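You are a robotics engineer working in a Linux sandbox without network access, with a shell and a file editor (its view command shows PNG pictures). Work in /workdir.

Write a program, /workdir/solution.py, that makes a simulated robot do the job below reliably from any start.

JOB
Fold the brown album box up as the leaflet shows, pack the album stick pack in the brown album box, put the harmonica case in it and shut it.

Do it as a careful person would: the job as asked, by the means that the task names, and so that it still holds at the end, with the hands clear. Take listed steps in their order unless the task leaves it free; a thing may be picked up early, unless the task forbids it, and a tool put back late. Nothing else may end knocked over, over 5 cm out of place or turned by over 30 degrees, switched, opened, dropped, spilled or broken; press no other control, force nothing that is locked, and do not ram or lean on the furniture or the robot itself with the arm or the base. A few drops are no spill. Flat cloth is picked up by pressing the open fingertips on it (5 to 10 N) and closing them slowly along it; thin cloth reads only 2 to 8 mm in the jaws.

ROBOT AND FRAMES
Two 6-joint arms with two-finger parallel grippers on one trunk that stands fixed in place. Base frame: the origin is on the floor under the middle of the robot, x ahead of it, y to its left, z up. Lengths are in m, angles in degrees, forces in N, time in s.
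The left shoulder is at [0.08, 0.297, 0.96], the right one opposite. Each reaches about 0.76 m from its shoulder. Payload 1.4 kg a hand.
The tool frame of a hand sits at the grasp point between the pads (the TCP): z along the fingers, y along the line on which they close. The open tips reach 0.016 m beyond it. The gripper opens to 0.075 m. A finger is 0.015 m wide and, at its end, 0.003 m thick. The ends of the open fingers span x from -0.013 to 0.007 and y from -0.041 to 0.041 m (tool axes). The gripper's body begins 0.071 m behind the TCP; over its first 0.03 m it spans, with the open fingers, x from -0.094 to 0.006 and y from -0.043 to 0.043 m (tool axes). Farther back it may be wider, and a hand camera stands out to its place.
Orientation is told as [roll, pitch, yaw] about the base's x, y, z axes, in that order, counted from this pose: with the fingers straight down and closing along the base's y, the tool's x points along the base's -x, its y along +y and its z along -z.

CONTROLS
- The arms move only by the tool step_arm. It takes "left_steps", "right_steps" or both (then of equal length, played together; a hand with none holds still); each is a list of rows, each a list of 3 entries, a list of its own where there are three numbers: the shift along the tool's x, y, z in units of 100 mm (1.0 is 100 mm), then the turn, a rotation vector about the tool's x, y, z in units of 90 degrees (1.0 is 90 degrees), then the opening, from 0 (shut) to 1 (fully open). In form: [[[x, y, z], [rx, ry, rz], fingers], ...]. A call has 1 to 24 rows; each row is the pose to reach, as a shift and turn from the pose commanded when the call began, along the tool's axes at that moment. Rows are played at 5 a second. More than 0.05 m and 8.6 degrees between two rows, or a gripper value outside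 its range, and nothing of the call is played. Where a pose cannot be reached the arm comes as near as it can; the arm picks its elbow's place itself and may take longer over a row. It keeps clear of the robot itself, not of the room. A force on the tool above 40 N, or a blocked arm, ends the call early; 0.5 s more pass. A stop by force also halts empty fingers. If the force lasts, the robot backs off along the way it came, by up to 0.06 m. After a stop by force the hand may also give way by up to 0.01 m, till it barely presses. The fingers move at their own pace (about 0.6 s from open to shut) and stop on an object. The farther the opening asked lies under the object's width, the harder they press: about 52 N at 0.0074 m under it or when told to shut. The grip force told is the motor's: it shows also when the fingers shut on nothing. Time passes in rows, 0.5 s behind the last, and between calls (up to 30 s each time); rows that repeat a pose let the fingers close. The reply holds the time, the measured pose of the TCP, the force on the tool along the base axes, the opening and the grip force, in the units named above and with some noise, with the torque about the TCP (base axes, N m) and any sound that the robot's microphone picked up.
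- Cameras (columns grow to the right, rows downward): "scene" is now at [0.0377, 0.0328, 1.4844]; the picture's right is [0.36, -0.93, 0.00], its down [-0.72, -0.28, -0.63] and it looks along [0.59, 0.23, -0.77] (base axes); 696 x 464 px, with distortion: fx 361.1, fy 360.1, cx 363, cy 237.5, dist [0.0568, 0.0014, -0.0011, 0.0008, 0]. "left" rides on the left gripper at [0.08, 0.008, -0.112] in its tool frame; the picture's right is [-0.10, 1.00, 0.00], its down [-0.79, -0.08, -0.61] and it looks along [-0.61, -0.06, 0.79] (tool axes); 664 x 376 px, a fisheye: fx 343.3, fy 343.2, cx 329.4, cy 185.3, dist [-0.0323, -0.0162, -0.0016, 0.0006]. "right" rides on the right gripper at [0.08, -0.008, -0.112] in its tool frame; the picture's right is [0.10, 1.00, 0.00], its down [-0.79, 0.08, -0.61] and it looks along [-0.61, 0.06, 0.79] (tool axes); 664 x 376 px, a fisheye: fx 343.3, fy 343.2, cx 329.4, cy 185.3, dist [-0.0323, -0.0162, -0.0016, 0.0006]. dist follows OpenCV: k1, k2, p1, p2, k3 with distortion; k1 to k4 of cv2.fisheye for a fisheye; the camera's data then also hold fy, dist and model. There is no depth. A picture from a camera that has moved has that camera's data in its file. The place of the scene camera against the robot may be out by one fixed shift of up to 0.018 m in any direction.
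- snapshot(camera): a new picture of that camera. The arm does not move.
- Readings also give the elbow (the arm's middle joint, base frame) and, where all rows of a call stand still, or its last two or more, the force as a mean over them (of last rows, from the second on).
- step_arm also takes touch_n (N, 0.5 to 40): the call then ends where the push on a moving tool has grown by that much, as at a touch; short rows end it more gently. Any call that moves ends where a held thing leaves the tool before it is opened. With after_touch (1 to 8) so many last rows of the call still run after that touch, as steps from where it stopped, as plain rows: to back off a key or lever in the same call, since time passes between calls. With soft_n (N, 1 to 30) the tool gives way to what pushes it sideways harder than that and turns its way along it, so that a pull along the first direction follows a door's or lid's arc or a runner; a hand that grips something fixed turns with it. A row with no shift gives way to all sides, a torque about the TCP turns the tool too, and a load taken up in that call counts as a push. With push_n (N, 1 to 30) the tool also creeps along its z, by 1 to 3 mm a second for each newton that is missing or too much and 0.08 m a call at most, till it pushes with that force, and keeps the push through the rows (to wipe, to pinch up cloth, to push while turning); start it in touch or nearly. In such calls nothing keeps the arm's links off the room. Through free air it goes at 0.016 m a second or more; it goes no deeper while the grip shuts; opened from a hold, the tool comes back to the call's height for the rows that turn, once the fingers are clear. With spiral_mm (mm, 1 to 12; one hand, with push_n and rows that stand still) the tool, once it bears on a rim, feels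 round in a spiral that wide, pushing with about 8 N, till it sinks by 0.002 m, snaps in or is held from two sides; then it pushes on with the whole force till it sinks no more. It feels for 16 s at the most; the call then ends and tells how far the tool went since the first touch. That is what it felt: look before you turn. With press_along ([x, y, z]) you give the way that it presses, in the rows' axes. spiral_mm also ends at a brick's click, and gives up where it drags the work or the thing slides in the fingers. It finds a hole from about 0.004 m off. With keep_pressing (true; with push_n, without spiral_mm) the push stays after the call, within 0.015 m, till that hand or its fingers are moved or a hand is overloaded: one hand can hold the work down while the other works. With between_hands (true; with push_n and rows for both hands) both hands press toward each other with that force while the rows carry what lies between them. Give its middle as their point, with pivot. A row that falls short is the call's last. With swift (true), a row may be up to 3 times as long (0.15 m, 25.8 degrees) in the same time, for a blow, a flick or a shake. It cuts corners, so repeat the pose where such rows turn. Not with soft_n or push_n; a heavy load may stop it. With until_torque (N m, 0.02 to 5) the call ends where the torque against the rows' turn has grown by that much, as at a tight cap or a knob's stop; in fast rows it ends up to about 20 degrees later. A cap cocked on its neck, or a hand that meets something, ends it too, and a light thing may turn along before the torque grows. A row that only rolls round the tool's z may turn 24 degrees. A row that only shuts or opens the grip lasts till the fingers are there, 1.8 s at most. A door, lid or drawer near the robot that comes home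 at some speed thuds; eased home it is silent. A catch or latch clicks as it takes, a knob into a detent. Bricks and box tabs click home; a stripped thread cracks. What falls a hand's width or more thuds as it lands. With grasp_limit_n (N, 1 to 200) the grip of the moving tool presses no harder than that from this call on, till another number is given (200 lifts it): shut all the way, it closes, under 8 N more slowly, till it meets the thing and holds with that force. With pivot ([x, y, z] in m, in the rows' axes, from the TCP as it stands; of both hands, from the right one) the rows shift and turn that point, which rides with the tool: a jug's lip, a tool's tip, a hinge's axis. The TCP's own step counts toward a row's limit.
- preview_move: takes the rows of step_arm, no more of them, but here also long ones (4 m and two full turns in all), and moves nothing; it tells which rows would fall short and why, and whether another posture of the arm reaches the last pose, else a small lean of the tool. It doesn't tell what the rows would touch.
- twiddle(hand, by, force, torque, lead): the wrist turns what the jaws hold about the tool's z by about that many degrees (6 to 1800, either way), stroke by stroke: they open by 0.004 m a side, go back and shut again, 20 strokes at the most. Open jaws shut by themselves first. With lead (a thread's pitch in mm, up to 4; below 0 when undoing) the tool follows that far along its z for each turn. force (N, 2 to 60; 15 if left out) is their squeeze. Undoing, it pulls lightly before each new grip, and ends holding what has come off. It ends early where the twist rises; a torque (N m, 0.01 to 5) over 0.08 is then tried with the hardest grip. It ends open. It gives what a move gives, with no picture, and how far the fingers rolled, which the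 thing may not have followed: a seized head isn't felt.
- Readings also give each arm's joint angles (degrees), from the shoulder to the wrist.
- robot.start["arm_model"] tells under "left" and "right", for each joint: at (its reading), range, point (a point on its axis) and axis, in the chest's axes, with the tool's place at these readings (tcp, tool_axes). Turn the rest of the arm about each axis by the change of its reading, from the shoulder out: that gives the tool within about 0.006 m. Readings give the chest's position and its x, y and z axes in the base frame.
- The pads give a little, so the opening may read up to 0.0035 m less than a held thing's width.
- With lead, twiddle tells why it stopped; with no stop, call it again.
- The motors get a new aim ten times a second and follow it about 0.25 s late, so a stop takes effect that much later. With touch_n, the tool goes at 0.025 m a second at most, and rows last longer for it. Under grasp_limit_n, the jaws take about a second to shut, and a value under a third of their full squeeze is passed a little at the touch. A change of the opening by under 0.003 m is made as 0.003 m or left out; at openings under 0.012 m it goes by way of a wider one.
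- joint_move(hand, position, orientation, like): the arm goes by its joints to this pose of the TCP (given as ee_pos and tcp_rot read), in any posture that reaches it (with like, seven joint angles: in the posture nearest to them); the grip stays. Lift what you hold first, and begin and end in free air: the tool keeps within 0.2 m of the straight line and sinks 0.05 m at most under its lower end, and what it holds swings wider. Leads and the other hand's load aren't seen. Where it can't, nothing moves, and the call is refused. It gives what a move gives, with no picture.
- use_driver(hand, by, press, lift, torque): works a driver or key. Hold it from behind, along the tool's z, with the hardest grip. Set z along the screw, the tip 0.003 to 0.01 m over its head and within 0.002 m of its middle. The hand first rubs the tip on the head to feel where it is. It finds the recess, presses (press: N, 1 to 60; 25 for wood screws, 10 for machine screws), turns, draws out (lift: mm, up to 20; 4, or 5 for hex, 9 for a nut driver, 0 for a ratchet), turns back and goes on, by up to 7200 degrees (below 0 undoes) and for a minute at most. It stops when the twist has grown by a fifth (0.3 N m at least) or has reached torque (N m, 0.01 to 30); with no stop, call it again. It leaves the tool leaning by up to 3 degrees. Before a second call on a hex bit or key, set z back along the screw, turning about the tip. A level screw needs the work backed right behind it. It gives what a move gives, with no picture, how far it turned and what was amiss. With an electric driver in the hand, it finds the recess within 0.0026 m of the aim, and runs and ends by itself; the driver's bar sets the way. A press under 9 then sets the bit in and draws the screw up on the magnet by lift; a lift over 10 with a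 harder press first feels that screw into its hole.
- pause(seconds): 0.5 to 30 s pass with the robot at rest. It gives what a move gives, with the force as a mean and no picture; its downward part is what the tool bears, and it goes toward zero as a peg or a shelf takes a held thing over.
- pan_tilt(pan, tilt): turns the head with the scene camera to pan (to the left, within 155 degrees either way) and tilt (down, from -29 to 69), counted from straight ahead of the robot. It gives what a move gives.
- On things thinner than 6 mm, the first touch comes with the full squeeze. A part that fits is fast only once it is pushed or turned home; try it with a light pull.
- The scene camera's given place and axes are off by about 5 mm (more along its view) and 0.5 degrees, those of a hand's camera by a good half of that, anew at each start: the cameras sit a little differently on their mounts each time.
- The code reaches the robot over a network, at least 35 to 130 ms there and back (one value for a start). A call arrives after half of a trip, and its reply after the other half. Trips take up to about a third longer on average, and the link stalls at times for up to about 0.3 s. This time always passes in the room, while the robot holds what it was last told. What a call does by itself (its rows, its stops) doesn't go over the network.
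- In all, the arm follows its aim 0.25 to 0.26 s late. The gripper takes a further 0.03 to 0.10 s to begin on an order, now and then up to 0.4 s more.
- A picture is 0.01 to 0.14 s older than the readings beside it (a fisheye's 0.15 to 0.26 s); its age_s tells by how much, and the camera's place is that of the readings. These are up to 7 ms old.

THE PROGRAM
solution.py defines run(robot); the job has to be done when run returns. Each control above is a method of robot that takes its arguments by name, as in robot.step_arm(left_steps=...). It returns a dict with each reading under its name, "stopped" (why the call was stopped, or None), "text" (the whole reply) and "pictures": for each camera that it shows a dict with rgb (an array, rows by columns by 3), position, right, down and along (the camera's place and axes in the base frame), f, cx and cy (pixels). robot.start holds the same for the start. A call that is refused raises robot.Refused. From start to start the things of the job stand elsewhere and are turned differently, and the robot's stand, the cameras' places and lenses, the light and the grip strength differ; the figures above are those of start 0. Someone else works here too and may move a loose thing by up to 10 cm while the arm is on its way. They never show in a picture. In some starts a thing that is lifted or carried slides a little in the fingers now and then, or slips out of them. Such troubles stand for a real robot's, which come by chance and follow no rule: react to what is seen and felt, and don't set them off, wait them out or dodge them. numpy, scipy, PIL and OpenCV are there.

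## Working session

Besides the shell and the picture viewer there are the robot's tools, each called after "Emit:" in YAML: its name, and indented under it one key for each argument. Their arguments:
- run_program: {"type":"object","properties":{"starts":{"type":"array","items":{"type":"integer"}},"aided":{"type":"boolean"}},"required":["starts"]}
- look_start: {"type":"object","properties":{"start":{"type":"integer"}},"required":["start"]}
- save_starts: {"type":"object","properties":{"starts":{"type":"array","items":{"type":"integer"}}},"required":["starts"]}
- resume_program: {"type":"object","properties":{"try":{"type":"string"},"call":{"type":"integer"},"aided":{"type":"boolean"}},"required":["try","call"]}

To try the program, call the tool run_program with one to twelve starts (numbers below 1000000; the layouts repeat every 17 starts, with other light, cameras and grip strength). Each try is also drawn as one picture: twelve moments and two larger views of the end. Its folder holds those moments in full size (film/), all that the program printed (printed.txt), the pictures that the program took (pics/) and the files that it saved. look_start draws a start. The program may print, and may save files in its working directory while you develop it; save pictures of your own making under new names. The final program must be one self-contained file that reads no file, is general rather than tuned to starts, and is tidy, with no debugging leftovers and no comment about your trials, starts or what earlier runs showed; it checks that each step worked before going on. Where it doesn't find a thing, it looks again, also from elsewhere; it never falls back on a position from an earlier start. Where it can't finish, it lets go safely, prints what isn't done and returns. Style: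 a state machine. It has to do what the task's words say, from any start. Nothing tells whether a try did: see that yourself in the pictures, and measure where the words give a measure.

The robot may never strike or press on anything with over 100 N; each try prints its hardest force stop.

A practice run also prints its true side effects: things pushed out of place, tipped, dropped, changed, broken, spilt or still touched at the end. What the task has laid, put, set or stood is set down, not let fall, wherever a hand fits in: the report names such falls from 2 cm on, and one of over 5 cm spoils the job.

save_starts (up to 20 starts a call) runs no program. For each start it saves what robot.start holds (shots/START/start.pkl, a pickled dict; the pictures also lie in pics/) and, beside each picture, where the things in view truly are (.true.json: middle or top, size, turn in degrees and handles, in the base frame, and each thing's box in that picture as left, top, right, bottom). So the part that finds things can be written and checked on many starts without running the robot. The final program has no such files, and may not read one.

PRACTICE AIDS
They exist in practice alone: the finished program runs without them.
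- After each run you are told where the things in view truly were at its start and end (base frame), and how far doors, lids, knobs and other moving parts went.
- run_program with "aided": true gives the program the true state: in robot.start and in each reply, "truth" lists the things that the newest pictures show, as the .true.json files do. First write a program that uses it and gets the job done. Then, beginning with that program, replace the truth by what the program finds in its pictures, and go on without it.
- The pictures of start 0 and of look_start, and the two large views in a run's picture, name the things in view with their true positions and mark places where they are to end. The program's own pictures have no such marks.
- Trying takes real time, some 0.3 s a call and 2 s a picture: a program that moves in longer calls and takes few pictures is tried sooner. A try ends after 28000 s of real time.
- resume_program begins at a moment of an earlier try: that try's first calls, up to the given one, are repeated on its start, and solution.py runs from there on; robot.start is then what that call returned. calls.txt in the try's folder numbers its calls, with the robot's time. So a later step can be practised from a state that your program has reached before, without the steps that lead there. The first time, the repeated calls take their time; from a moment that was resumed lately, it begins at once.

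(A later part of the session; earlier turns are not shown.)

```bash
cd /workdir; ls runs/098_start78 runs/098_start78/film; ls runs/098_start78/pics | tail -12; sed -n 264,282p runs/098_start78/log.txt | cut -c1-400
```

```text
runs/098_start78:
calls.txt
ck0022.bin
ck0036.bin
ck0048.bin
ck0062.bin
ck0076.bin
ck0088.bin
ck0102.bin
ck0116.bin
ck0130.bin
ck0144.bin
ck0158.bin
ck0172.bin
ck0187.bin
ck0202.bin
ck0217.bin
ck0245.bin
film
film.png
log.txt
pics
printed.txt
solution.py

runs/098_start78/film:
00_0s.png
01_24s.png
02_51s.png
03_83s.png
04_112s.png
05_142s.png
06_181s.png
07_225s.png
08_281s.png
09_370s.png
10_423s.png
11_433s.png
270_left.json
270_left.png
275_scene.json
275_scene.png
278_scene.json
278_scene.png
281_scene.json
281_scene.png
284_scene.json
284_scene.png
285_scene.json
285_scene.png
== sides 14 call 217 t=387 
ROOM [('l', 'side R', 0, -1, 0)] '7') [234.8 181.  -10.4]
VARIANT 2
218 lift L B(-20,11) A(54,5) th-5 w75 F2,1
219 lift L B(-26,2) A(48,-3) th-4 w75 F2,1
220 lift L B(-29,-2) A(46,-5) th-2 w74 F24,-1
221 lift L B(-25,0) A(47,-2) th-2 w72 F-0,0 box(231,182,-10) STOP row 2 (left hand): F at 40 N (the readings are from after the stop); the commanded pose is now the measured one l F[0.2, 0.5, -0.2] M[0.03, 0.02, 0.03] q[-18.2  28.5 125.7  26.7  91.7 -97.5]
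222 lift R (97,-704,287) w75 F0,1
223 lift L B(-25,-2) A(41,-0) th1 w66 F24,1 sR=19
224 lift L B(-21,-1) A(36,9) th10 w58 g6 F18,1 sR=30 box(227,184,-10)
225 lift L B(-20,-1) A(28,16) th19 w51 F10,2 sR=33 box(221,187,-10)
226 lift L B(-22,1) A(18,21) th27 w44 g14 F8,0 box(211,192,-9)
227 lift L B(-22,2) A(43,38) th29 w74 F2,0 sR=13
228 lift L B(-34,47) A(40,45) th-2 w74 F-2,0 box(212,192,-11,t35)
229 travel L w74 box(165,154,51,t78)
230 snapshot box(149,149,95,t90)
230 LOOK l FAIL 0.00 dbox[  85.8   32.  -105.4] sR=25/12
231 travel L w74 box(236,146,-124,t148) !heard: thud, thud
232 LOOK l FAIL 0.00 dbox[ -1.2  35.  113.6] sR=25/12
```

View /workdir/runs/098_start78/film/09_370s.png

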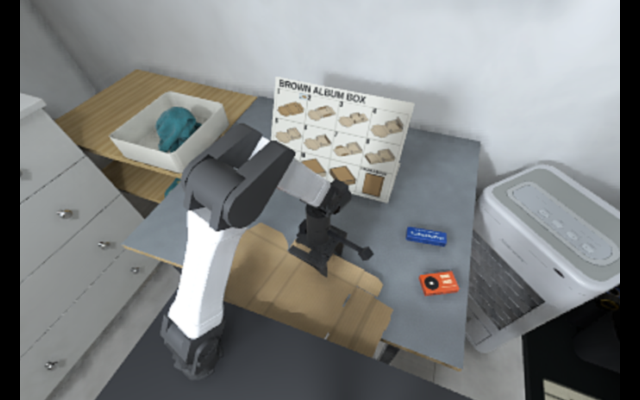

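```bash
cd /workdir/dev; cat mk.sh final.sh mockall.sh; cat dbg.py; cat ck.py embed.py
```

```text
#!/bin/bash
# mk.sh [extra files]: library + dbg + extras -> solution.py and dev/lib.py
cd /workdir/dev; cat src/[1-7]*.py dbg.py > lib.py; cat lib.py "$@" > ../solution.py; python3 -m py_compile ../solution.py; rm -rf ../__pycache__
#!/bin/sh
cd /workdir/dev
cat src/[1-7]*.py > ../solution.py
python3 -m py_compile ../solution.py && echo compiled
cd /workdir/dev; (python3 mock.py 0 1 2 3 4 5 6 7 8 > /tmp/a.txt & python3 mock.py 9 10 11 12 13 14 15 16 > /tmp/b.txt; wait); cat /tmp/a.txt /tmp/b.txt | cut -c1-100 | grep -v "^The box\|^mock"; for n in $(seq 0 16); do echo "$(grep -h "^mock $n " /tmp/a.txt /tmp/b.txt | cut -d' ' -f2,4,8,10): s$(grep -c 'take\b' /tmp/mock/$n/log.txt) f$(grep -c '== fetch' /tmp/mock/$n/log.txt) $(grep ROOM /tmp/mock/$n/log.txt | uniq | grep -o "'[-0-9]*')" | tr -d "')" | tr '\n' ' ')"; done

# ---- development helpers
import json, pickle, os, time, sys, io, base64, zlib, traceback
np.set_printoptions(precision=1, suppress=True, linewidth=220)
LOG = open('log.txt', 'w') if os.path.exists('solution.py') and not os.path.exists('dev') else None
OPT = dict(stop=None, mirror=False, save=True)
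CKS = {}
def P(*a): print(*a, file=LOG, flush=True)
TN = {'left side':'side L','right side':'side R','left front ear':'front ear L','right front ear':'front ear R','left back ear':'back ear L','right back ear':'back ear R','front wall':'front','wall top':'top','inner wall':'inner','back wall':'back','lid':'lid','lid flap':'flap','left lid wing':'wing L','right lid wing':'wing R'}
def things(tr):
    if not tr: return {}
    tr = tr['things'] if isinstance(tr, dict) else tr
    return {t['name'].replace('brown album box', '').strip() or 'box': t for t in tr}
def short(n): return ''.join(w[0] for w in n.split()) if ' ' in n else n
PIV = {'lid flap': (0, 283.7), 'wall top': (0, -130.6), 'front wall': (0, -81.7), 'back wall': (0, 81.7), 'lid': (0, 130.6), 'left side': (-96.6, 0), 'right side': (96.6, 0)}
def truepose(T):
    ks = [k for k in PIV if k in T and k in D.get('fresh', T) and 'box' in D.get('fresh', T) and abs(T[k]['pivot'][2] - 0.7415) < 0.0016]
    A = np.array([(0, 0)] + [PIV[k] for k in ks]) @ [1, 1j]; Bq = np.array([T['box']['centre'][:2]] + [T[k]['pivot'][:2] for k in ks]) @ [1e3, 1e3j]
    z = ((Bq - Bq.mean()) * np.conj(A - A.mean())).sum() + 6000 * np.exp(1j * T['box']['yaw'] * RAD); z /= abs(z); c = Bq.mean() - z * A.mean()
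    return np.array([c.real, c.imag, np.angle(z) / RAD])
def tangles(T): return {TN[k]: t['now'] for k, t in T.items() if k in TN}
def bstate(b): return ' '.join('%s=%.0f' % (short(k), a) for k, a in b.angles().items() if abs(a) > 0.7) + ' box%s' % b.box
def overlay(b, view, sc=1, x=None):
    im = cv2.resize(view.picture['rgb'][:, :, ::-1], None, fx=sc, fy=sc, interpolation=cv2.INTER_CUBIC); cam = b.camera(view, x)[0]
    m = cv2.resize(view.blind.astype(np.uint8), None, fx=sc, fy=sc); cv2.drawContours(im, cv2.findContours(m, cv2.RETR_LIST, cv2.CHAIN_APPROX_NONE)[0], -1, (255, 0, 0), 1)
    for f, seek, image, col in ((CARD.contours, step_along, view.brown, (0, 0, 255)), (CARD.rims, ridge_along, view.flutes, (0, 255, 0))):
        _, px, nm = f(b.frames(x), cam)
        if not len(px): continue
        sh, ok = seek(image, view.blind, px, nm, 3, 0.05)
        for p, good, bl in zip(px, ok & (abs(sh) < 1.2), sample(view.blind, px)):
            if not bl: cv2.circle(im, tuple(np.round(((p+.5)*sc-.5)*16).astype(int)), 12, col if good else (255, 255, 255) if col[2] else (255, 255, 0), -1, cv2.LINE_AA, 4)
    return im if view.name == 'scene' else cv2.rotate(im, cv2.ROTATE_180)
D = dict(n=0, T={}, shown={}, bad=0, rig=None, box=None, share=0)
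def caller():
    f = sys._getframe(2); names = []; me = arm = None
    while f:
        n = f.f_code.co_name
        if n not in ('call', 'send', 'play', 'move', 'glide', 'follow', '_counted', 'view', '<listcomp>', 'work', 'run', 'wrapped') and not (n == 'swing' and isinstance(f.f_locals.get('self'), Arm)):
            if not names: me, arm = f.f_locals.get('self'), f.f_locals.get('arm')
            names.append(n)
        f = f.f_back
    return names[0] if names else '', me, arm
_call = Rig.call
def _counted(self, control, **k):
    D['rig'] = self; D['n'] += 1; r = _call(self, control, **k); T = things(r.get('truth')); D['T'].update(T); D['fresh'] = T
    D['pending'] = (D['n'], control, caller(), [h for h in ROOT if h + '_steps' in k], r)
    if control != 'step_arm': flush(self)
    return r
def flush(self):
    if not D.get('pending'): return
    n, control, (name, me, arm), hands, r = D.pop('pending'); s = ''; T = D['fresh']
    for h in hands:
        a = self.arms[h]; w = a.width; s += ' ' + h[0].upper()
        if isinstance(me, Straddle) and (a is arm): s += ' B(%.0f,%.0f) A(%.0f,%.0f) th%.0f' % (*me.measure(a, -w * 500), *me.measure(a, w * 500), rotvec(a.tool()[1] @ me.upright.T) @ me.axis)
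        elif name not in ('travel',): F = self.belief.frames(); s += ' (%.0f,%.0f,%.0f)' % tuple((a.here().at - F[1][0]) @ F[0][0] * 1e3)
        s += ' w%.0f' % (w * 1e3) + (' g%.0f' % r[h + '_grip_force'] if r[h + '_grip_force'] > 2 else '')
    if name in OPT.get('forces', ()): s += ' F%.0f,%.0f' % (r['left_contact_force'][2], r['right_contact_force'][2])
    for k, v in sorted(tangles(T).items()):
        if k in OPT.get('fine', ()): s += ' %s=%.1f' % (short(k), v)
        elif abs(v - D['shown'].get(k, 0)) > 1.9: s += ' %s=%.0f' % (short(k), v); D['shown'][k] = v
    if 'box' in T:
        c = np.array([*np.array(T['box']['centre']) * 1e3, T['box']['yaw'], T['box']['tilt']])
        if D['box'] is None or abs(c - D['box']).max() > 1.9: s += ' box(%.0f,%.0f,%.0f' % (c[0], c[1], c[3]) + (',t%.0f)' % c[4] if c[4] > 1 else ')'); D['box'] = c
    if r['stopped']: s += ' STOP ' + ('left-tool' if 'held thing' in r['stopped'] else r['stopped'][11:260].replace('the force on the tool passed its limit','F') + ''.join(' %s F%s M%s q%s' % (h[0], r[h + '_contact_force'], r[h + '_wrist_torque'], self.arms[h].q) for h in hands))
    for l in r['text'].split('\n'):
        if l and not re.match('time|left_|right_|chest|head pan|stops so far|(left|right) joints allow|stopped|picture', l) and control == 'step_arm': s += ' !' + l.replace('out of reach, approached as far as the arm can', 'OOR')[:200]; D['bad'] += 'reach' in l
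    if s or control not in ('snapshot', 'pause'): P('%d %s%s' % (n, name if control == 'step_arm' else control, s))
    if D['bad'] > 12: raise SystemExit
Rig.call = _counted
_play = Rig.play
def _flushed(self, plans, **o):
    try: return _play(self, plans, **o)
    finally: flush(self)
_counted0 = _counted
def _counted(self, control, **k):
    if D.get('pending'): flush(self)
    return _counted0(self, control, **k)
_flushed.__code__ = _flushed.__code__.replace(co_name='play'); Rig.play = _flushed; Rig.call = _counted
_adopt = Belief.adopt
def _adopted(self, fit): D['share'] = fit.merit; D['fit'] = fit; return _adopt(self, fit)
Belief.adopt = _adopted
_guess = best_guess
def best_guess(belief, view, guesses, span, turn):
    dump_view(view, 'g', x=belief.x.copy(), cov=belief.cov.copy(), mount=belief.mount, guesses=guesses, span=span, turn=turn)
    ok = _guess(belief, view, guesses, span, turn); A = belief.angles()
    P('%d GUESS %s %s %.2f' % (D['n'], view.name[0], 'ok' if ok else 'FAIL', D['share']), ' '.join('%s=%.0f/%.0f' % (short(k), A[k], tangles(D['T']).get(k, -99)) for k in guesses[0]), belief.box); return ok
def dump_view(view, name, **k):
    if OPT['save']: pickle.dump(dict(name=view.name, pic={**view.picture, 'rgb': cv2.imencode('.png', view.picture['rgb'])[1]}, arms=view.arms, T=dict(D['T']), fresh=list(D['fresh']), **k), open('%s%04d.pkl' % (name, D['n']), 'wb'))
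_locate = locate
def locate(belief, view, unsure=None, span=0.03, turn=4):
    dump_view(view, 'v', x=belief.x.copy(), cov=belief.cov.copy(), mount=belief.mount, unsure=dict(unsure or {}), span=span, turn=turn); t0 = time.process_time()
    ok = _locate(belief, view, unsure, span, turn); T = D['T']; s = ''; A = belief.angles()
    if 'box' in T: s = 'dbox%s%s' % (belief.box - truepose(T), '' if 'box' in D.get('fresh', T) else '?'); s += ''.join(' %s=%.0f/%.0f' % (short(k), A[k], v) for k, v in tangles(T).items() if abs(A[k] - v) > 2.9 or k in (unsure or {}))
    else: s = bstate(belief)
    P('%d LOOK %s %s %.2f %s' % (D['n'], view.name[0], 'ok' if ok else 'FAIL', D['share'], s))
    if OPT['mirror'] and 'box' in T:
        for k, v in tangles(T).items():
            if abs(A[k] - v) > 2.5 or not ok: belief.reset(belief.slot(k), v, 1)
        if ok and abs(belief.box - truepose(T) - D.setdefault('off', belief.box - truepose(T))).max() < 9: D['off'] = belief.box - truepose(T)
        elif 'off' in D: belief.reset(belief.part['box'], truepose(T) + D['off'], (1.5, 1.5, .5)); P('  box mirrored'); return True
    return ok
_find = Item.find
def _item_find(self, view, camera, table):
    ok = _find(self, view, camera, table); t = D['T'].get(self.name); b = D['rig'].belief
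    if view.name != 'scene': dump_view(view, 'i', x=b.x.copy(), cov=b.cov.copy(), mount=b.mount, item=self.name, table=(table.place, table.turn))
    P('%d ITEM %s %s %s' % (D['n'], self.name[:5], view.name[0], 'no' if not ok else '%s %.0f' % (self.footing.place[:2] * 1e3, self.footing.turn)), 'true %s %.0f' % (np.array(t['centre']) * 1e3, t['yaw']) if t else '')
    return ok
Item.find = _item_find
_room = Bench.make_room
def _make_room(self, steps):
    t0 = time.process_time(); r = _room(self, steps); P('ROOM', [(a.hand[0], *[getattr(x, 'name', x) for x in w]) for a, w in r], "'%.0f')" % steps[0].best(self.site, [self.belief.box])[0], self.belief.box); return r
Bench.make_room = _make_room
_place = Planner.route
def _placed(self, *a):
    t0 = time.process_time(); r = _place(self, *a); P('PLACE', a[1], '->', r[0][-1], len(r[0]), '%.0f' % r[1], 'cpu %.0f' % (time.process_time() - t0)); return r
Planner.route = _placed
class Saver(pickle.Pickler):
    def persistent_id(self, o):
        if isinstance(o, type) and globals().get(o.__name__) is o: return o.__name__
        if o is D['rig'].robot: return 'ROBOT'
        if o is D['rig'].reply: return 'REPLY'
        if isinstance(o, np.ndarray) and o.size > 2000 and len(o) != len(D['rig'].belief.x): return 'NONE'
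def checkpoint(job, state):
    if getattr(job, 'overview', None) is not None: return
    f = io.BytesIO(); Saver(f).dump((job, state, {k: D[k] for k in ('n', 'shown', 'box', 'T')}, D.get('off'))); open('ck%04d.bin' % D['n'], 'wb').write(pickle.dumps((job.rig.reply['time'], job.rig.reply['left_ee_pos'], zlib.compress(f.getvalue()))))
def wrap_state(name):
    method = getattr(Job, name)
    def wrapped(self, attempt):
        if name == OPT['stop']: P('STOPPED before', name); raise SystemExit
        if self.planner: checkpoint(self, name)
        P('== %s %d call %d t=%.0f %s' % (name, attempt, D['n'], self.rig.reply['time'], ' '.join('%s=%.0f' % (short(k), v) for k, v in sorted(tangles(D['T']).items()) if abs(v) > 1.5) if not attempt else ''))
        try: return method(self, attempt)
        except Trouble as t: P('TROUBLE', t); raise
        except Setback: P('SETBACK', [f.name for f in traceback.extract_tb(sys.exc_info()[2])]); raise
    setattr(Job, name, wrapped)
for _n in Job.STATES: wrap_state(_n)
def run(robot):
    key = sorted(CKS, key=lambda k: abs(k[0] - robot.start['time']) + 300 * abs(k[1] - robot.start['left_ee_pos'][0])) if robot.start['time'] > 1 else []
    if key: P('resumed', key[0], robot.start['time'], robot.start['left_ee_pos'][0])
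    try:
        if not key: job = Job(robot); D['rig'] = job.rig; D['T'].update(things(robot.start.get('truth'))); job.work()
        else:
            class Loader(pickle.Unpickler):
                def persistent_load(self, k): return robot if k == 'ROBOT' else robot.start if k == 'REPLY' else None if k == 'NONE' else globals()[k]
            old, state, d, off = Loader(io.BytesIO(zlib.decompress(base64.b64decode(CKS[key[0]])))).load(); D.update(d, rig=old.rig)
            if off is not None: D['off'] = off
            job = Job.__new__(Job); _init = Bench.__init__; Bench.__init__ = lambda *a: None; job.__init__(robot); Bench.__init__ = _init
            vars(job).update({k: v for k, v in vars(old).items() if k != 'steps'}); job.planner = Planner(job.site, job.belief.box); vars(job).setdefault('locked', list(LOCKED) if job.angle('front') > 80 else ()); [vars(a).setdefault('doubt', 1.0) for a in job.arms.values()]; job.work(state)
        P('END t=%.0f' % job.rig.reply['time'], ' '.join('%s=%.0f' % (short(k), v) for k, v in sorted(tangles(D['T']).items())))
    except SystemExit: P('EXIT')
    except Exception: P(traceback.format_exc()[-900:]); print('exception')
import sys; sys.path.insert(0,'/workdir/dev')
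from lib import *
import glob
def load(path):
    t,p,b=pickle.load(open(path,'rb'))
    class Loader(pickle.Unpickler):
        def persistent_load(self,k): return None if k in('ROBOT','REPLY','NONE') else globals()[k]
    old=Loader(io.BytesIO(zlib.decompress(b))).load()[0]
    job=Job.__new__(Job); i=Bench.__init__; Bench.__init__=lambda *a:None; job.__init__(None); Bench.__init__=i
    vars(job).update({k:v for k,v in vars(old).items() if k!='steps'}); job.planner=Planner(job.site,job.belief.box); return job
"""embed.py RUN:CALL ... -> st.py with the checkpoints"""
import sys,glob,base64,pickle
o=''
for a in sys.argv[1:]:
    r,c=a.split(':'); run=sorted(glob.glob('/workdir/runs/%s*'%r) if '_' not in r else glob.glob('/workdir/runs/%s'%r.replace('_','_start')))[-1]
    t,p,b=pickle.load(open(f'{run}/ck{int(c):04d}.bin','rb')); o+='CKS[(%r, %r)] = %r\n'%(t,float(p[0]),base64.b64encode(b)); print(run.split('/')[-1],c,len(b))
open('/workdir/dev/st.py','w').write(o)
```

```bash
cd /workdir/dev; ./mk.sh; ./final.sh; cat > /tmp/foot.py <<'E'
import sys; sys.path.insert(0,'/workdir/dev')
from lib import *
import glob
def load(path):
    t,p,b=pickle.load(open(path,'rb'))
    class Loader(pickle.Unpickler):
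        def persistent_load(self,k): return None if k in('ROBOT','REPLY','NONE') else globals()[k]
    return Loader(io.BytesIO(zlib.decompress(b))).load()
for d in sorted(glob.glob('/workdir/runs/09[358]_*')):
    o=[]
    for f in sorted(glob.glob(d+'/ck*.bin')):
        try: j,st,_,_=load(f)
        except Exception as e: o.append('?'); continue
        o.append('%s%.0f'%(st[0],j.site.footing(j.belief.box[None])[0]*1000))
    v=[int(x[1:]) for x in o if x!='?']
    if v and min(v)<25: print(d[-12:], ' '.join(o))
E
python3 /tmp/foot.py; grep -n "HALF_X\|TABLE_SIZE\|PLATFORM" src/10_geom.py src/20_card.py src/35_find.py | head
```

```text
compiled
/093_start45 s49 s49 s45 s36 s36 s32 s47 s53 s66 s65 e65 e27 e26 e17 e18 f21 s24 p25 f25 p25 w26 w32 w30 w26 w27 w27 w26 w27 w27 w27 l25 t32 c25
/093_start46 s46 s45 s43 s32 s31 s31 s72 s79 s83 s81 e81 e76 e23 f24 s29 e31 e-1 p-2 p-1 w-0 w-2 w-6 w-10 w21 w25 w29 w13 w15 w12 l29 t30 c25
/093_start47 s104 s112 s122 s119 s118 s25 s21 s11 e2 e27 e26 e53 f52 s53 p54 p54 w56 w37 w35 w31 w28 w30 w27 w29 w27 l20 t22 c15
/093_start48 s86 s89 s99 s98 s98 s96 s83 s85 e81 e76 e32 e12 f13 s29 p27 f28 p28 w27 w17 w19 w18 w15 w22 w19 w18 l11 t12 c11
/093_start49 s109 s111 s115 s129 s139 s140 s138 s102 s97 s88 s84 e79 e74 e60 e25 f26 s33 p32 f32 p32 w33 w24 w29 w26 w40 w42 w41 w45 w44 l26 t26 c23
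/093_start50 s40 s33 s24 s12 s6 s-4 s-4 s-7 s38 s50 s50 s49 e50 e42 e44 e41 f9 s8 p9 p8 w10 w-0 w121 w122 w124 w122 w119 w118 w117 l52 t53 c50
/093_start51 s131 s130 s140 s143 s140 s139 s23 s15 s6 s-5 s17 s16 e12 e7 e10 e35 f36 s39 p41 f43 f43 p43 w42 w32 w30 w26 w27 w26 w25 w26 w23 w23 l24 t29 c31
/093_start52 s51 s51 s49 s49 s38 s39 s39 s126 s138 s143 s143 e141 e139 e125 e94 e96 f98 s63 f63 p63 p65 f66 p66 w8 w4 w27 w25 w24 l41 t45 c37
/093_start53 s53 s50 s41 s38 s38 s121 s136 s135 e135 e131 e25 f26 s32 e32 e-9 e-8 p-19 f7 p7 w7 w4 w1 w23 w24 w23 w24 w25 l26 t26 c25
/093_start55 s104 s101 s95 s85 s83 s84 s83 s107 s112 s129 s129 e130 e129 e19 f24 s27 e29 e30 p91 f91 p91 w56 w53 w54 w49 w15 w17 w11 w4 w-3 w-2 w-3 w-3 l19 t18 c13
/093_start56 s57 s57 s54 s45 s45 s43 s76 s81 s93 s94 e95 e93 e54 e52 f59 s39 p38 p38 f38 p38 p40 w39 w35 w37 w38 w42 w40 w41 w44 w43 l15 t16 c13
095_start111 s60 s61 s72 s82 s82 s83 s87 s20 s10 s1 e-7 e26 e27 e36 e35 f35 s41 f42 p42 p43 f43 p43 w44 w24 w25 w25 w25 w22 w25 w25 w24 w23 w24 w26 w25 w13 l14 t24 c23
/095_start57 s63 s64 s66 s90 s89 s89 s87 s89 s6 s0 s-9 s4 s-6 s6 s-5 s-19 s1 s-11 s-1 s-17 s-3 s-15 s-2 s-27 s-27 e-13 e7 e11 e5 f10 s3 p3 p4 p4 p3 w20 w13 w13 w11 w5 w57 w56 w51 w48 w50 w21 l19 t19 t23 c24
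/095_start58 s31 s27 s23 s16 s6 s-5 s-29 s-36 s-41 s12 s-12 s41 s40 s46 s55 s55 s56 e60 e55 e24 e23 e24 f16 s10 p13 p14 w14 w13 w13 w13 w12 w12 w13 w13 w11 w50 w46 w105 w106 w110 w110 w114 w115 w23 w21 l90 t92 c94
/095_start60 s60 s58 s67 s64 s64 s61 s57 s50 s41 s30 s17 s12 e6 e-2 e25 e26 e57 f56 s62 f63 p63 f63 p63 w64 w61 w60 w58 w51 w45 w46 w44 w46 w47 l23 t26 c29
/095_start67 s39 s32 s31 s30 s29 s26 s26 s24 s23 s19 s14 s11 s7 s-4 s-9 s-9 s-26 s-34 s-10 s32 s32 s36 s41 s41 s41 e44 e37 e21 e20 f12 s10 p10 p12 p12 w12 w7 w7 w4 w-3 w82 w83 w86 w89 w88 w90 w91 l46 t48 c49
/095_start74 s64 s65 s70 s85 s84 s83 s83 s6 s-0 s-9 s3 s-10 s-9 s-20 s-5 s-4 s-8 e2 e-2 e0 e-3 f-4 s4 p6 p6 w12 w5 w25 w38 w37 w39 w39 w27 l15 t15 c17
/095_start75 s28 s25 s19 s10 s2 s-9 s-12 s15 s37 s50 s49 s49 s50 e44 e34 e33 e32 f11 s9 p11 p10 w10 w4 w84 w86 w92 w94 w97 w96 l17 t16 c16
/095_start76 s35 s31 s31 s24 s11 s2 s-3 s124 s134 s134 s136 e138 e56 e55 f57 s59 e63 e2 e1 p-20 p11 w7 w8 w7 w5 w28 w29 w29 w30 w31 w31 w30 w20 l19 t31 c22
/095_start77 s65 s66 s69 s78 s75 s75 s70 s63 s53 s40 s30 s18 s14 e10 e-1 e31 e2 e4 f4 s11 p11 f12 p12 w13 w17 w46 w46 w45 w47 w48 l24 t34 c31
/095_start78 s56 s51 s43 s25 s9 s2 s-4 s-14 s48 s31 s54 s65 s75 s76 s74 e74 e67 e72 e72 f32 s29 p32 p32 w32 w30 w127 w129 w131 w132 w132 w134 w135 w136 w43 l42 t46 c46
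/095_start84 s34 s30 s27 s22 s15 s6 s-1 s-4 s-10 s44 s46 s57 s56 e56 e2 e-49 e8 e5 e9 e11 f9 s11 f14 s11 p22 p22 w22 w13 w111 w113 w113 l46 t46 c46
/095_start94 s64 s66 s77 s73 s73 s69 s63 s51 s42 s35 s22 s19 e12 e4 e30 e29 e28 e26 f26 s33 f32 p32 f32 f32 p32 w35 w27 w25 w30 w28 w33 w33 l6 t7 c5
/098_start57 s63 s68 s71 s79 s102 s107 s104 s8 s12 s8 s-3 s-14 s-0 s-9 s3 s-10 s-4 s-14 s-1 s-18 s-2 s-26 s-6 s-14 s-20 s-9 s-8 s4 s-19 s-22 s-25
/098_start58 s31 s19 s10 s1 s-16 s-38 s-53 s-61 s-68 s6 s-47 s-4 s44 s57 s56 s57 s62
/098_start60 s60 s62 s65 s77 s75 s74 s66 s63 s57 s45 s27 s13 s-2 s-17 s24 s17
/098_start67 s38 s28 s25 s17 s5 s-4 s-15 s-21 s-35 s-45 s-59 s-70 s-75 s-82 s-1 s-28 s37 s46 s58 s60 s61 s63
/098_start74 s64 s63 s67 s70 s74 s89 s87 s24 s24 s18 s8 s-5 s-5 s-18 s-10 s-14 s-22 s-15 s-18 s-15 s-1 s-7 s10 s10
/098_start75 s33 s29 s22 s3 s-10 s-29 s-37 s-43 s18 s44 s57 s67 s65 s66 s66
/098_start77 s65 s66 s76 s88 s85 s84 s78 s68 s60 s52 s40 s17 s-2 s-12 s26 s20
/098_start78 s58 s51 s46 s40 s33 s14 s5 s-7 s-23 s-33 s-47 s-63 s-77 s-96 s-115 s-238
/098_start84 s32 s19 s12 s5 s-11 s-32 s-44 s-51 s-55 s5 s25 s-8 s33 s48 s76 s80 s82 s81 s82
/098_start94 s64 s67 s80 s89 s86 s86 s77 s69 s58 s40 s25 s11 s-0 s-4 s-10
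src/20_card.py:6:HALF_X, HALF_Y, WALL = 96.6, 81.7, 49.0
src/20_card.py:16:        "base": (None, None, None, band(HALF_X, -HALF_Y, HALF_X, HALF_Y)),
src/20_card.py:20:        "back": ("base", (0, HALF_Y), (0, 1), band(HALF_X, HALF_Y, HALF_X, 131.8)),
src/20_card.py:26:        "side": ("base", (HALF_X, 0), (1, 0), [(HALF_X, -78.3), (145.8, -78.3), (145.8, 78.3), (HALF_X, 78.3)]),
src/35_find.py:69:TABLE_SIZE = np.array([0.80, 0.935])
src/35_find.py:178:    top = frame.fill([rectangle(*TABLE_SIZE)], 0.05)
src/35_find.py:182:    leaflet, score = chart.search(-alike * chart.fill([table.world(rectangle(*TABLE_SIZE - 0.04))]), foot, 100)
src/35_find.py:214:            if not 0.4 < area < 3.5 or (abs(table.local(ground.mean(0))[:2]) > TABLE_SIZE / 2 + 0.04).any():
```

```bash
cd /workdir/dev; cat > /tmp/e.py <<'E'
from ed import *
edit('65_bench.py',('''            rating, grip = min(rating, max(self.site.footing(self.belief.box[None])[0] * 1000 + 12, 1)), None
            if rating <= 0 or rating < 7 and self.walls() and tried < 3:
''','''            overhang, grip = -self.site.footing(self.belief.box[None])[0] * 1000, None
            rating = min(rating, max(12 - overhang, 1)) if overhang < 85 else 0
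            if rating <= 0 or rating < 7 and (self.walls() or overhang > 35) and tried < 3:
'''))
E
PYTHONPATH=. python3 /tmp/e.py; sed -n '/^class Closer/,$p' src/55_strokes.py; diff src/55_strokes.py src_bak_1200/55_strokes.py
```

```text
class Closer(Straddle):
    """Lifts the lid and brings it over; `total` is the lid's fold plus that of the back wall."""

    AJAR = 149
    WAYS = ((1, -1), range(-25, 26, 5))

    def __init__(self, frames, flip, lean):
        super().__init__(frames, "back", 0, flip, lean)
        self.low = Straddle(frames, "back", 0, flip, flip * min(flip * lean, 5))        # keeps its body off the table
        self.reach, self.proud = 48, 0      # where the finger bears at last: how far in, and how far off the lid

    @property
    def outline(self):
        return [self.pose((200, 120), 0, -15, WIDE), self.entry(0, 0), self.tip((220, 3), -50), self.under(193, 30),
                self.under(193, 69), self.under(66, 58), self.behind(90, 12, 75), self.tip((-43, 93), -33, WIDE)] \
            + self.duet

    @property
    def duet(self):
        return [self.astride(self.AJAR)] * 2

    def tip(self, place, tilt, gap=0, **loads):
        return (self.low if place[1] < 20 else self).pose(place, -gap / 2 - 3, tilt, gap, **loads)

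    def under(self, radius, slope, force=0):
        """The fingertips are this far from the foot of the back wall, and push it round."""
        return self.tip(polar(radius, slope), -50, inward=force * sin(slope), press=-force * cos(slope))

    def behind(self, back, lid, along, force=0):
        """The fingertips push on the lid, this far from its crease."""
        total = back + lid
        return self.tip(polar(48.9, back) + polar(along, total) + polar(THICK / 2, total - 90),
                        np.interp(total, (70, 100), (-50, -45)), inward=force * sin(total), press=-force * cos(total))

    def lid_height(self, total):
        return 48.9 - (self.reach * sin(total) + THICK / 2) / cos(total)

    def astride(self, total, inward=1, press=3):
        """One finger bears on the lid, and the other backs the back wall."""
        return self.tip((-self.reach, self.lid_height(total) + self.proud), -45,
                        min((self.reach + 2) / cos(45) - 3, WIDE), inward=inward, press=press)

    def entry(self, back, lid):
        """Where the hand begins: behind the back wall if that stands up, or else beyond the lid's end."""
        return self.under(100, 28) if back + lid > 62 else self.tip(polar(48.9, back) + polar(196, back + lid) + (0, 40), -50)

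    def pry(self, arm):
        """Feels for the table beyond the lid's end, slides up to that end just clear of it, and gives it a first bend."""
        for place in ((234, 18), (224, 10)):
            arm.rig.follow({arm: self.tip(place, -50)}, 0.012)
        arm.glide(self.tip((220, 0), -50, press=1), speed=0.02, dwell=1)
        floor = self.measure(arm, -3)[1]
        for _ in range(3):
            out = min(self.measure(arm, -3)[0], 218)
            if arm.glide(self.tip((out, floor + 0.5), -50), self.tip((196, floor + 1), -50, inward=1), speed=0.02):
                break
        radius, arm.lead = np.clip(self.measure(arm, -3)[0] - 2, 193, 205), np.zeros(3)
        arm.glide(*[self.under(radius, angle, 1.2) for angle in (5, 15, 25, 35, 45)], speed=0.06)
        arm.glide(self.under(222, 32), self.under(228, 18))     # lets go, as the fingertips may sit in the flap's crease

    def lift(self, arm, back, lid):
        """Lifts the lid till its end clears the hand's body, and slides down to its root; yields whether each move went."""
        slope, radius = back + 0.75 * lid, np.linalg.norm(polar(48.9, 0) + polar(153.1, lid + 12)) - 13
        if slope < 10:
            self.pry(arm)
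        slope = max(slope, 12)
        yield arm.glide(self.under(235, slope - 8), self.under(radius, slope - 8))
        yield arm.glide(*[self.under(radius, angle, 1.2) for angle in np.linspace(slope, 69, 6)], speed=0.06)
        yield arm.glide(self.under(95, 69, 1))

    def sweep(self, arm, back, lid):
        """Stands the back wall up before it bends the lid, as else the wings would run into the ears."""
        if back + lid <= 62:
            yield from self.lift(arm, back, lid)
        lid = max(lid, 10)
        for angle, force in ((56, 1), (68, 3), (80, 3.5), (90, 3.5)):     # above the crease, where a fingertip would catch
            yield arm.rig.follow({arm: self.behind(angle, lid, 18, force)}, 0.008, speed=0.04)
        arm.lead = arm.lead * EZ
        for fold, along, force in ((12, 75, 2), (24, 75, 3.5), (36, 68, 3.5), (46, 62, 3.5)):
            if fold > lid:
                yield arm.rig.follow({arm: self.behind(90, fold, along, force)}, 0.012)
        for gap in (0, WIDE):
            yield arm.glide(self.tip((-43, 93), -33, gap, inward=3, press=2), speed=0.04, dwell=gap > 0)

    def settle(self, arm):
        """Presses the lid down till it is ajar, and stops pushing the box; tells whether it went."""
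        for total in (143, 147, self.AJAR):
            arm.rig.follow({arm: self.astride(total, 2.5)}, 0.012)
        out, up = self.measure(arm, -arm.width * 500 - 3)
        self.reach, arm.lead = np.clip(-out, 36, 53), arm.lead * EZ
        arm.glide(self.astride(self.AJAR))
        return -out > 32 and up < self.lid_height(self.AJAR) + 12

    def bear(self, arm, total):
        """Notes where the finger is on a lid that is seen to stand at this angle."""
        out, up = self.measure(arm, -arm.width * 500 - 3)
        self.reach = np.clip(-out, 36, 53)
        self.proud = np.clip(up - self.lid_height(total), -8, 8)

    def leave(self, arm):
        arm.lead = np.zeros(3)
        arm.glide(*[self.tip(place, -45, WIDE) for place in ((5 - self.reach, 88), (-15, 105), (30, 110), (90, 110))],
                  speed=0.05)


class Tucker(Straddle):
    """Holds the box down while the lid comes over; then one finger leads the flap in, and the other the lid down."""

    WAYS = Closer.WAYS
    GAP = 40

    def __init__(self, frames, flip, lean):
        super().__init__(frames, "front", 0, flip, lean)

    @property
    def outline(self):
        return [self.aside(), self.hold(40), self.hold(press=14), self.tip((-10, 138))] + self.duet

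    @property
    def duet(self):
        return [self.tip((-15, 53)), self.tip((10, 27), press=7)]

    def tip(self, place, **loads):
        return self.pose(place, self.GAP / 2, -35, self.GAP, **loads)

    def hold(self, up=0, press=0):
        return self.pose((-2.5, 50 + up), 0, -40, 0, press=press, inward=press / 4)

    def hold_down(self, arm):
        """Sets the shut fingertips on the front wall's top, and only then presses."""
        arm.glide(self.hold(40))
        arm.rig.follow({arm: self.hold(12)}, 0.008)
        arm.glide(self.hold(-2), speed=0.02, dwell=1)
        arm.glide(self.hold(press=14))
        arm.lead = np.zeros(3)

    def aside(self, back=0):
        pose = self.pose((70, 100), 0, -45, 0)
        return pose.but(at=pose.at + pose.R @ (0.04, 0, -back))

    @staticmethod
    def on_flap(back, total, flap):
        """A place on the flap's outer face, near its edge."""
        out, up = polar(48.9, back) + polar(153.1, total) + polar(31, total + flap) + polar(THICK / 2, total + flap - 90)
        return np.array([-out - 2 * HALF_Y, up])

    def lead(self, arm, closer, stations):
        """Goes through these places with these pushes, which the other hand meets behind the back wall."""
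        for place, inward in stations:
            goal = self.tip(place, inward=inward, press=1.5)
            backing = closer.goal.but(at=closer.goal.at - closer.lead, push=self.out * inward)
            arm.rig.move({arm: [goal], closer: [backing]}, speed=0.05)
            arm.catch_up(goal, 0.012)

    def bend(self, arm, closer, back, total, flap):
        above = self.on_flap(back, total - 8, flap)
        arm.glide(self.tip(above + (40, 5)), self.tip(above))
        arm.glide(self.tip(self.on_flap(back, total + 1, flap + 5), press=1), speed=0.04)
        self.lead(arm, closer, (((-4, 100), 1), ((-6, 91), 2.5), ((-12, 83), 3.5), ((-13, 81), 3.5)))

    def lower(self, arm, closer):
        self.lead(arm, closer, (((-14, 79), 3.5), ((-15, 72), 3.5), ((-15.5, 63), 3.5), ((-15.5, 54), 3.5)))
        arm.lead = arm.lead * EZ
        self.lead(arm, closer, (((-9, 57), 1), ((11, 57), 0)))

    def press(self, arm):
        for out in (10, 18):
            arm.glide(self.tip((out, 27), press=7), speed=0.03)
            if self.measure(arm, self.GAP / 2)[1] < 40:
                break
            arm.glide(self.tip((out, 58)), self.tip((out + 9, 58)))     # the outer finger came down on the front wall
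        arm.rig.call("pause", seconds=10)
        arm.lead = np.zeros(3)
        arm.glide(self.tip((out, 34)), self.tip((out + 4, 55)), self.aside(), speed=0.04)
324c324
<         """Feels for the table beyond the lid's end, slides up to that end just clear of it, and gives it a first bend."""
---
>         """Feels for the table beyond the lid's end, and slides under that end just clear of it, lest the tips jam."""
331c331
<             if arm.glide(self.tip((out, floor + 0.5), -50), self.tip((196, floor + 1), -50, inward=1), speed=0.02):
---
>             if arm.glide(self.tip((out, floor + 0.5), -50), self.tip((193, floor + 1), -50, inward=1), speed=0.02):
333,335c333,334
<         radius, arm.lead = np.clip(self.measure(arm, -3)[0] - 2, 193, 205), np.zeros(3)
<         arm.glide(*[self.under(radius, angle, 1.2) for angle in (5, 15, 25, 35, 45)], speed=0.06)
<         arm.glide(self.under(222, 32), self.under(228, 18))     # lets go, as the fingertips may sit in the flap's crease
---
>         arm.rig.follow({arm: self.tip((192, 12), -50, inward=1)}, 0.008, speed=0.03)
>         arm.lead = np.zeros(3)
337c336
<     def lift(self, arm, back, lid):
---
>     def lift(self, arm, slope):
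339d337
<         slope, radius = back + 0.75 * lid, np.linalg.norm(polar(48.9, 0) + polar(153.1, lid + 12)) - 13
342,344c340,342
<         slope = max(slope, 12)
<         yield arm.glide(self.under(235, slope - 8), self.under(radius, slope - 8))
<         yield arm.glide(*[self.under(radius, angle, 1.2) for angle in np.linspace(slope, 69, 6)], speed=0.06)
---
>         else:
>             yield arm.glide(self.under(240, slope - 8), self.under(190, slope - 8))
>         yield arm.glide(*[self.under(190, angle, 1.2) for angle in np.linspace(max(slope, 10), 69, 6)], speed=0.06)
350c348
<             yield from self.lift(arm, back, lid)
---
>             yield from self.lift(arm, back + 0.75 * lid)
```

```bash
cd /workdir/dev; ./mk.sh; time sh mockall.sh; ./final.sh
```

```text
0 768 0 26: s16 f1 25 25 20 9 8 22 18 23 24 17 19 25 19 8 11 
1 828 0 28: s20 f2 14 25 18 8 18 19 18 23 17 12 17 23 17 16 21 
2 826 0 23: s20 f0 25 21 25 7 25 19 17 25 23 16 19 19 19 14 8 
3 853 0 25: s18 f1 25 20 23 6 13 8 18 25 24 20 18 19 18 12 17 
4 839 0 24: s18 f1 25 22 24 5 22 19 15 24 23 19 17 20 17 8 11 
5 856 0 27: s20 f1 25 19 25 12 15 8 19 24 24 21 19 18 19 14 16 
6 790 0 26: s18 f0 13 21 25 10 25 18 10 23 22 8 12 20 12 9 24 
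7 786 0 29: s18 f0 14 12 25 16 19 21 6 23 22 8 11 25 11 10 15 
8 773 0 22: s16 f0 25 13 22 5 18 19 22 24 23 10 18 22 18 10 19 
9 831 0 25: s20 f2 17 12 20 9 17 25 14 23 15 25 20 25 20 9 9 
10 762 0 25: s16 f0 14 15 22 16 25 14 18 24 22 15 18 25 18 9 24 
11 784 0 26: s18 f1 25 20 20 9 10 22 18 13 24 16 20 25 20 18 18 
12 803 0 22: s18 f0 25 20 24 8 25 19 16 24 23 15 17 25 17 12 12 
13 770 0 22: s16 f1 25 10 19 9 19 25 12 23 24 8 19 25 19 8 14 
14 841 0 24: s18 f1 19 19 25 10 16 11 18 24 19 22 19 20 19 10 16 
15 848 0 27: s18 f1 25 17 25 18 22 8 18 25 24 24 18 15 18 8 9 
16 809 0 27: s18 f0 13 11 25 9 25 12 8 23 17 19 12 19 12 12 18 
compiled
real	3m50.423s
user	6m48.722s
sys	0m2.635s
```

```bash
cd /workdir/dev; ./mk.sh
```

```text
(no output)
```

Emit:
run_program:
  starts: [60,77,69,70,71,72,73,79,80,81,82,83]
  aided: true

```text
start 60: the program ran to its end; ended at 1241 s after 593 calls; force stops 0; side effects: none; picture: runs/099_start60/film.png
truly, at the start (base frame, m): brown album box middle [0.468, 0.118, 0.741], turned 30.0 degrees; album stick pack middle [0.681, -0.094, 0.749], turned 44.0 degrees; brown album box inside top [0.467, 0.12, 0.743], turned 30.0 degrees; harmonica case middle [0.688, 0.019, 0.751], turned -131.0 degrees; brown album box left lid wing middle [0.266, 0.244, 0.741], turned to 0.0 degrees (shut 90.0, open 0.0); brown album box lid middle [0.363, 0.297, 0.741], turned to 0.0 degrees (shut 90.0, open 0.0); brown album box left back ear middle [0.311, 0.148, 0.741], turned to 0.0 degrees (shut 90.0, open 0.0); brown album box back wall middle [0.415, 0.21, 0.741], turned to -0.0 degrees (shut 90.0, open 0.0); brown album box left front ear middle [0.418, -0.036, 0.741], turned to -0.0 degrees (shut 90.0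, open 0.0); brown album box lid flap middle [0.314, 0.38, 0.741], turned to 0.0 degrees (shut 90.0, open 0.0); brown album box left side middle [0.364, 0.057, 0.741], turned to 0.0 degrees (shut 90.0, open 0.0); brown album box right lid wing middle [0.457, 0.356, 0.741], turned to 0.0 degrees (shut 90.0, open 0.0); brown album box right back ear middle [0.519, 0.271, 0.741], turned to 0.0 degrees (shut 90.0, open 0.0); brown album box wall top middle [0.536, 0.003, 0.741], turned to -0.0 degrees (shut 90.0, open 0.0); brown album box front wall middle [0.522, 0.027, 0.741], turned to -0.0 degrees (shut 90.0, open 0.0); brown album box inner wall middle [0.55, -0.021, 0.741], turned to 0.0 degrees (shut 90.0, open 0.0)
truly, at the end (base frame, m): brown album box middle [0.479, 0.063, 0.741], turned 25.0 degrees; album stick pack middle [0.445, 0.048, 0.752], turned 114.0 degrees; brown album box inside top [0.478, 0.065, 0.743], turned 25.0 degrees; harmonica case middle [0.509, 0.079, 0.754], turned 115.0 degrees; teal band t-shirt middle [0.183, 0.775, 0.776], its own corners (two of the hem, then the upper outer ends) [[0.123, 0.828, 0.745], [0.18, 0.783, 0.745], [0.148, 0.671, 0.745], [0.198, 0.868, 0.745]], the middle of its top edge [0.226, 0.699, 0.749], 21% lying open; shirt basket middle [0.174, 0.771, 0.785], turned -135.0 degrees; brown album box lid flap middle [0.432, 0.164, 0.944], turned to 53.2 degrees (shut 90.0, open 0.0)
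truly, parts that move: brown album box left lid wing turns from 90 (shut) to 0 (open) degrees: 0 at the start, 0 to 160 on the way, 94.3 at the end; brown album box lid turns from 90 (shut) to 0 (open) degrees: 0 at the start, -3.1 to 64.9 on the way, 36.2 at the end; brown album box left back ear turns from 90 (shut) to 0 (open) degrees: 0 at the start, -11.8 to 151.7 on the way, 89.2 at the end; brown album box back wall turns from 90 (shut) to 0 (open) degrees: -0 at the start, -1.2 to 91.3 on the way, 49 at the end; brown album box left front ear turns from 90 (shut) to 0 (open) degrees: -0 at the start, -11.6 to 148.6 on the way, 89.6 at the end; brown album box lid flap turns from 90 (shut) to 0 (open) degrees: 0 at the start, 0 to 109.5 on the way, 53.2 at the end; brown album box left side turns from 90 (shut) to 0 (open) degrees: 0 at the start, 0 to 141.6 on the way, 89.1 at the end; brown album box right lid wing turns from 90 (shut) to 0 (open) degrees: 0 at the start, 0 to 159.1 on the way, 93.8 at the end
Stopped, as it did not come right in several tries. Not done: bring the lid over; tuck the flap in and press the lid shut; make sure that the lid stays shut.

start 77: the program ran to its end; ended at 1675 s after 783 calls; force stops 1, the hardest at 40 N; side effects: none; picture: runs/099_start77/film.png
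truly, at the start (base frame, m): brown album box middle [0.468, 0.118, 0.741], turned 30.0 degrees; album stick pack middle [0.681, -0.094, 0.749], turned 44.0 degrees; brown album box inside top [0.468, 0.12, 0.743], turned 30.0 degrees; harmonica case middle [0.688, 0.019, 0.751], turned -131.0 degrees; brown album box left back ear middle [0.311, 0.148, 0.741], turned to 0.0 degrees (shut 90.0, open 0.0); brown album box left lid wing middle [0.266, 0.244, 0.741], turned to 0.0 degrees (shut 90.0, open 0.0); brown album box back wall middle [0.415, 0.21, 0.741], turned to -0.0 degrees (shut 90.0, open 0.0); brown album box left side middle [0.364, 0.057, 0.741], turned to 0.0 degrees (shut 90.0, open 0.0); brown album box lid middle [0.363, 0.297, 0.741], turned to 0.0 degrees (shut 90.0, open 0.0); brown album box lid flap middle [0.315, 0.38, 0.741], turned to 0.0 degrees (shut 90.0, open 0.0); brown album box left front ear middle [0.418, -0.036, 0.741], turned to -0.0 degrees (shut 90.0, open 0.0); brown album box right lid wing middle [0.457, 0.356, 0.741], turned to 0.0 degrees (shut 90.0, open 0.0); brown album box right back ear middle [0.519, 0.271, 0.741], turned to 0.0 degrees (shut 90.0, open 0.0); brown album box front wall middle [0.522, 0.027, 0.741], turned to -0.0 degrees (shut 90.0, open 0.0); brown album box right side middle [0.573, 0.18, 0.741], turned to 0.0 degrees (shut 90.0, open 0.0); brown album box wall top middle [0.536, 0.003, 0.741], turned to -0.0 degrees (shut 90.0, open 0.0)
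truly, at the end (base frame, m): brown album box middle [0.553, -0.033, 0.741], turned 17.0 degrees; album stick pack middle [0.506, -0.02, 0.752], turned 101.0 degrees; brown album box inside top [0.552, -0.031, 0.743], turned 17.0 degrees; harmonica case middle [0.581, -0.002, 0.754], turned -73.0 degrees; teal band t-shirt middle [0.183, 0.775, 0.776], its own corners (two of the hem, then the upper outer ends) [[0.124, 0.828, 0.745], [0.18, 0.783, 0.745], [0.148, 0.671, 0.745], [0.198, 0.868, 0.745]], the middle of its top edge [0.226, 0.699, 0.749], 21% lying open; shirt basket middle [0.174, 0.771, 0.785], turned -135.0 degrees
truly, parts that move: brown album box left back ear turns from 90 (shut) to 0 (open) degrees: 0 at the start, -11.4 to 149.6 on the way, 88 at the end; brown album box left lid wing turns from 90 (shut) to 0 (open) degrees: 0 at the start, 0 to 167.4 on the way, 97.7 at the end; brown album box back wall turns from 90 (shut) to 0 (open) degrees: -0 at the start, -1.1 to 90.6 on the way, 52.2 at the end; brown album box left side turns from 90 (shut) to 0 (open) degrees: 0 at the start, 0 to 140.6 on the way, 90.1 at the end; brown album box lid turns from 90 (shut) to 0 (open) degrees: 0 at the start, -3.1 to 92.3 on the way, 57 at the end; brown album box lid flap turns from 90 (shut) to 0 (open) degrees: 0 at the start, -25.6 to 106.8 on the way, -5.7 at the end; brown album box left front ear turns from 90 (shut) to 0 (open) degrees: -0 at the start, -11.4 to 148.7 on the way, 89.6 at the end; brown album box right lid wing turns from 90 (shut) to 0 (open) degrees: 0 at the start, 0 to 156.7 on the way, 89.8 at the end
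Stopped, as it did not come right in several tries. Not done: tuck the flap in and press the lid shut; make sure that the lid stays shut.

start 69: the program ran to its end; ended at 1272 s after 631 calls; force stops 1, the hardest at 40 N; side effects: none; picture: runs/099_start69/film.png
truly, at the start (base frame, m): brown album box middle [0.481, 0.075, 0.741], turned 52.0 degrees; album stick pack middle [0.709, -0.165, 0.749], turned -33.0 degrees; brown album box inside top [0.48, 0.076, 0.743], turned 52.0 degrees; harmonica case middle [0.709, -0.038, 0.751], turned 41.0 degrees; brown album box lid flap middle [0.242, 0.262, 0.741], turned to 0.0 degrees (shut 90.0, open 0.0); brown album box right lid wing middle [0.384, 0.292, 0.741], turned to 0.0 degrees (shut 90.0, open 0.0); teal band t-shirt middle [0.218, 0.74, 0.776], its own corners (two of the hem, then the upper outer ends) [[0.159, 0.793, 0.745], [0.216, 0.747, 0.745], [0.183, 0.635, 0.745], [0.233, 0.833, 0.745]], the middle of its top edge [0.261, 0.664, 0.749], 21% lying open; shirt basket middle [0.209, 0.735, 0.785], turned -135.0 degrees; brown album box lid middle [0.318, 0.202, 0.741], turned to 0.0 degrees (shut 90.0, open 0.0); brown album box right back ear middle [0.472, 0.235, 0.741], turned to 0.0 degrees (shut 90.0, open 0.0); brown album box left lid wing middle [0.247, 0.117, 0.741], turned to 0.0 degrees (shut 90.0, open 0.0); brown album box back wall middle [0.397, 0.14, 0.741], turned to -0.0 degrees (shut 90.0, open 0.0); album box leaflet middle [0.671, 0.353, 0.873], turned -45.0 degrees
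truly, at the end (base frame, m): brown album box middle [0.479, 0.08, 0.741], turned 28.0 degrees; album stick pack middle [0.441, 0.07, 0.752], turned -62.0 degrees; brown album box inside top [0.478, 0.082, 0.743], turned 28.0 degrees; harmonica case middle [0.504, 0.108, 0.754], turned 118.0 degrees; teal band t-shirt middle [0.217, 0.747, 0.776], its own corners (two of the hem, then the upper outer ends) [[0.158, 0.801, 0.745], [0.214, 0.755, 0.745], [0.18, 0.643, 0.745], [0.234, 0.84, 0.745]], the middle of its top edge [0.258, 0.67, 0.749], 20% lying open; shirt basket middle [0.208, 0.743, 0.785], turned -136.0 degrees
truly, parts that move: brown album box lid flap turns from 90 (shut) to 0 (open) degrees: 0 at the start, 0 to 108.9 on the way, 84.8 at the end; brown album box right lid wing turns from 90 (shut) to 0 (open) degrees: 0 at the start, 0 to 161.1 on the way, 94.3 at the end; brown album box lid turns from 90 (shut) to 0 (open) degrees: 0 at the start, -4.2 to 94.9 on the way, 94.9 at the end; brown album box right back ear turns from 90 (shut) to 0 (open) degrees: 0 at the start, -12 to 154.9 on the way, 89.4 at the end; brown album box left lid wing turns from 90 (shut) to 0 (open) degrees: 0 at the start, 0 to 160.1 on the way, 94.1 at the end; brown album box back wall turns from 90 (shut) to 0 (open) degrees: -0 at the start, -1.4 to 90.5 on the way, 87.6 at the end; brown album box left side turns from 90 (shut) to 0 (open) degrees: 0 at the start, 0 to 140.5 on the way, 89.7 at the end; brown album box left back ear turns from 90 (shut) to 0 (open) degrees: 0 at the start, -12.3 to 153.3 on the way, 89.4 at the end
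The box is folded, packed and shut.

start 70: the program ran to its end; ended at 1044 s after 498 calls; force stops 0; side effects: none; picture: runs/099_start70/film.png
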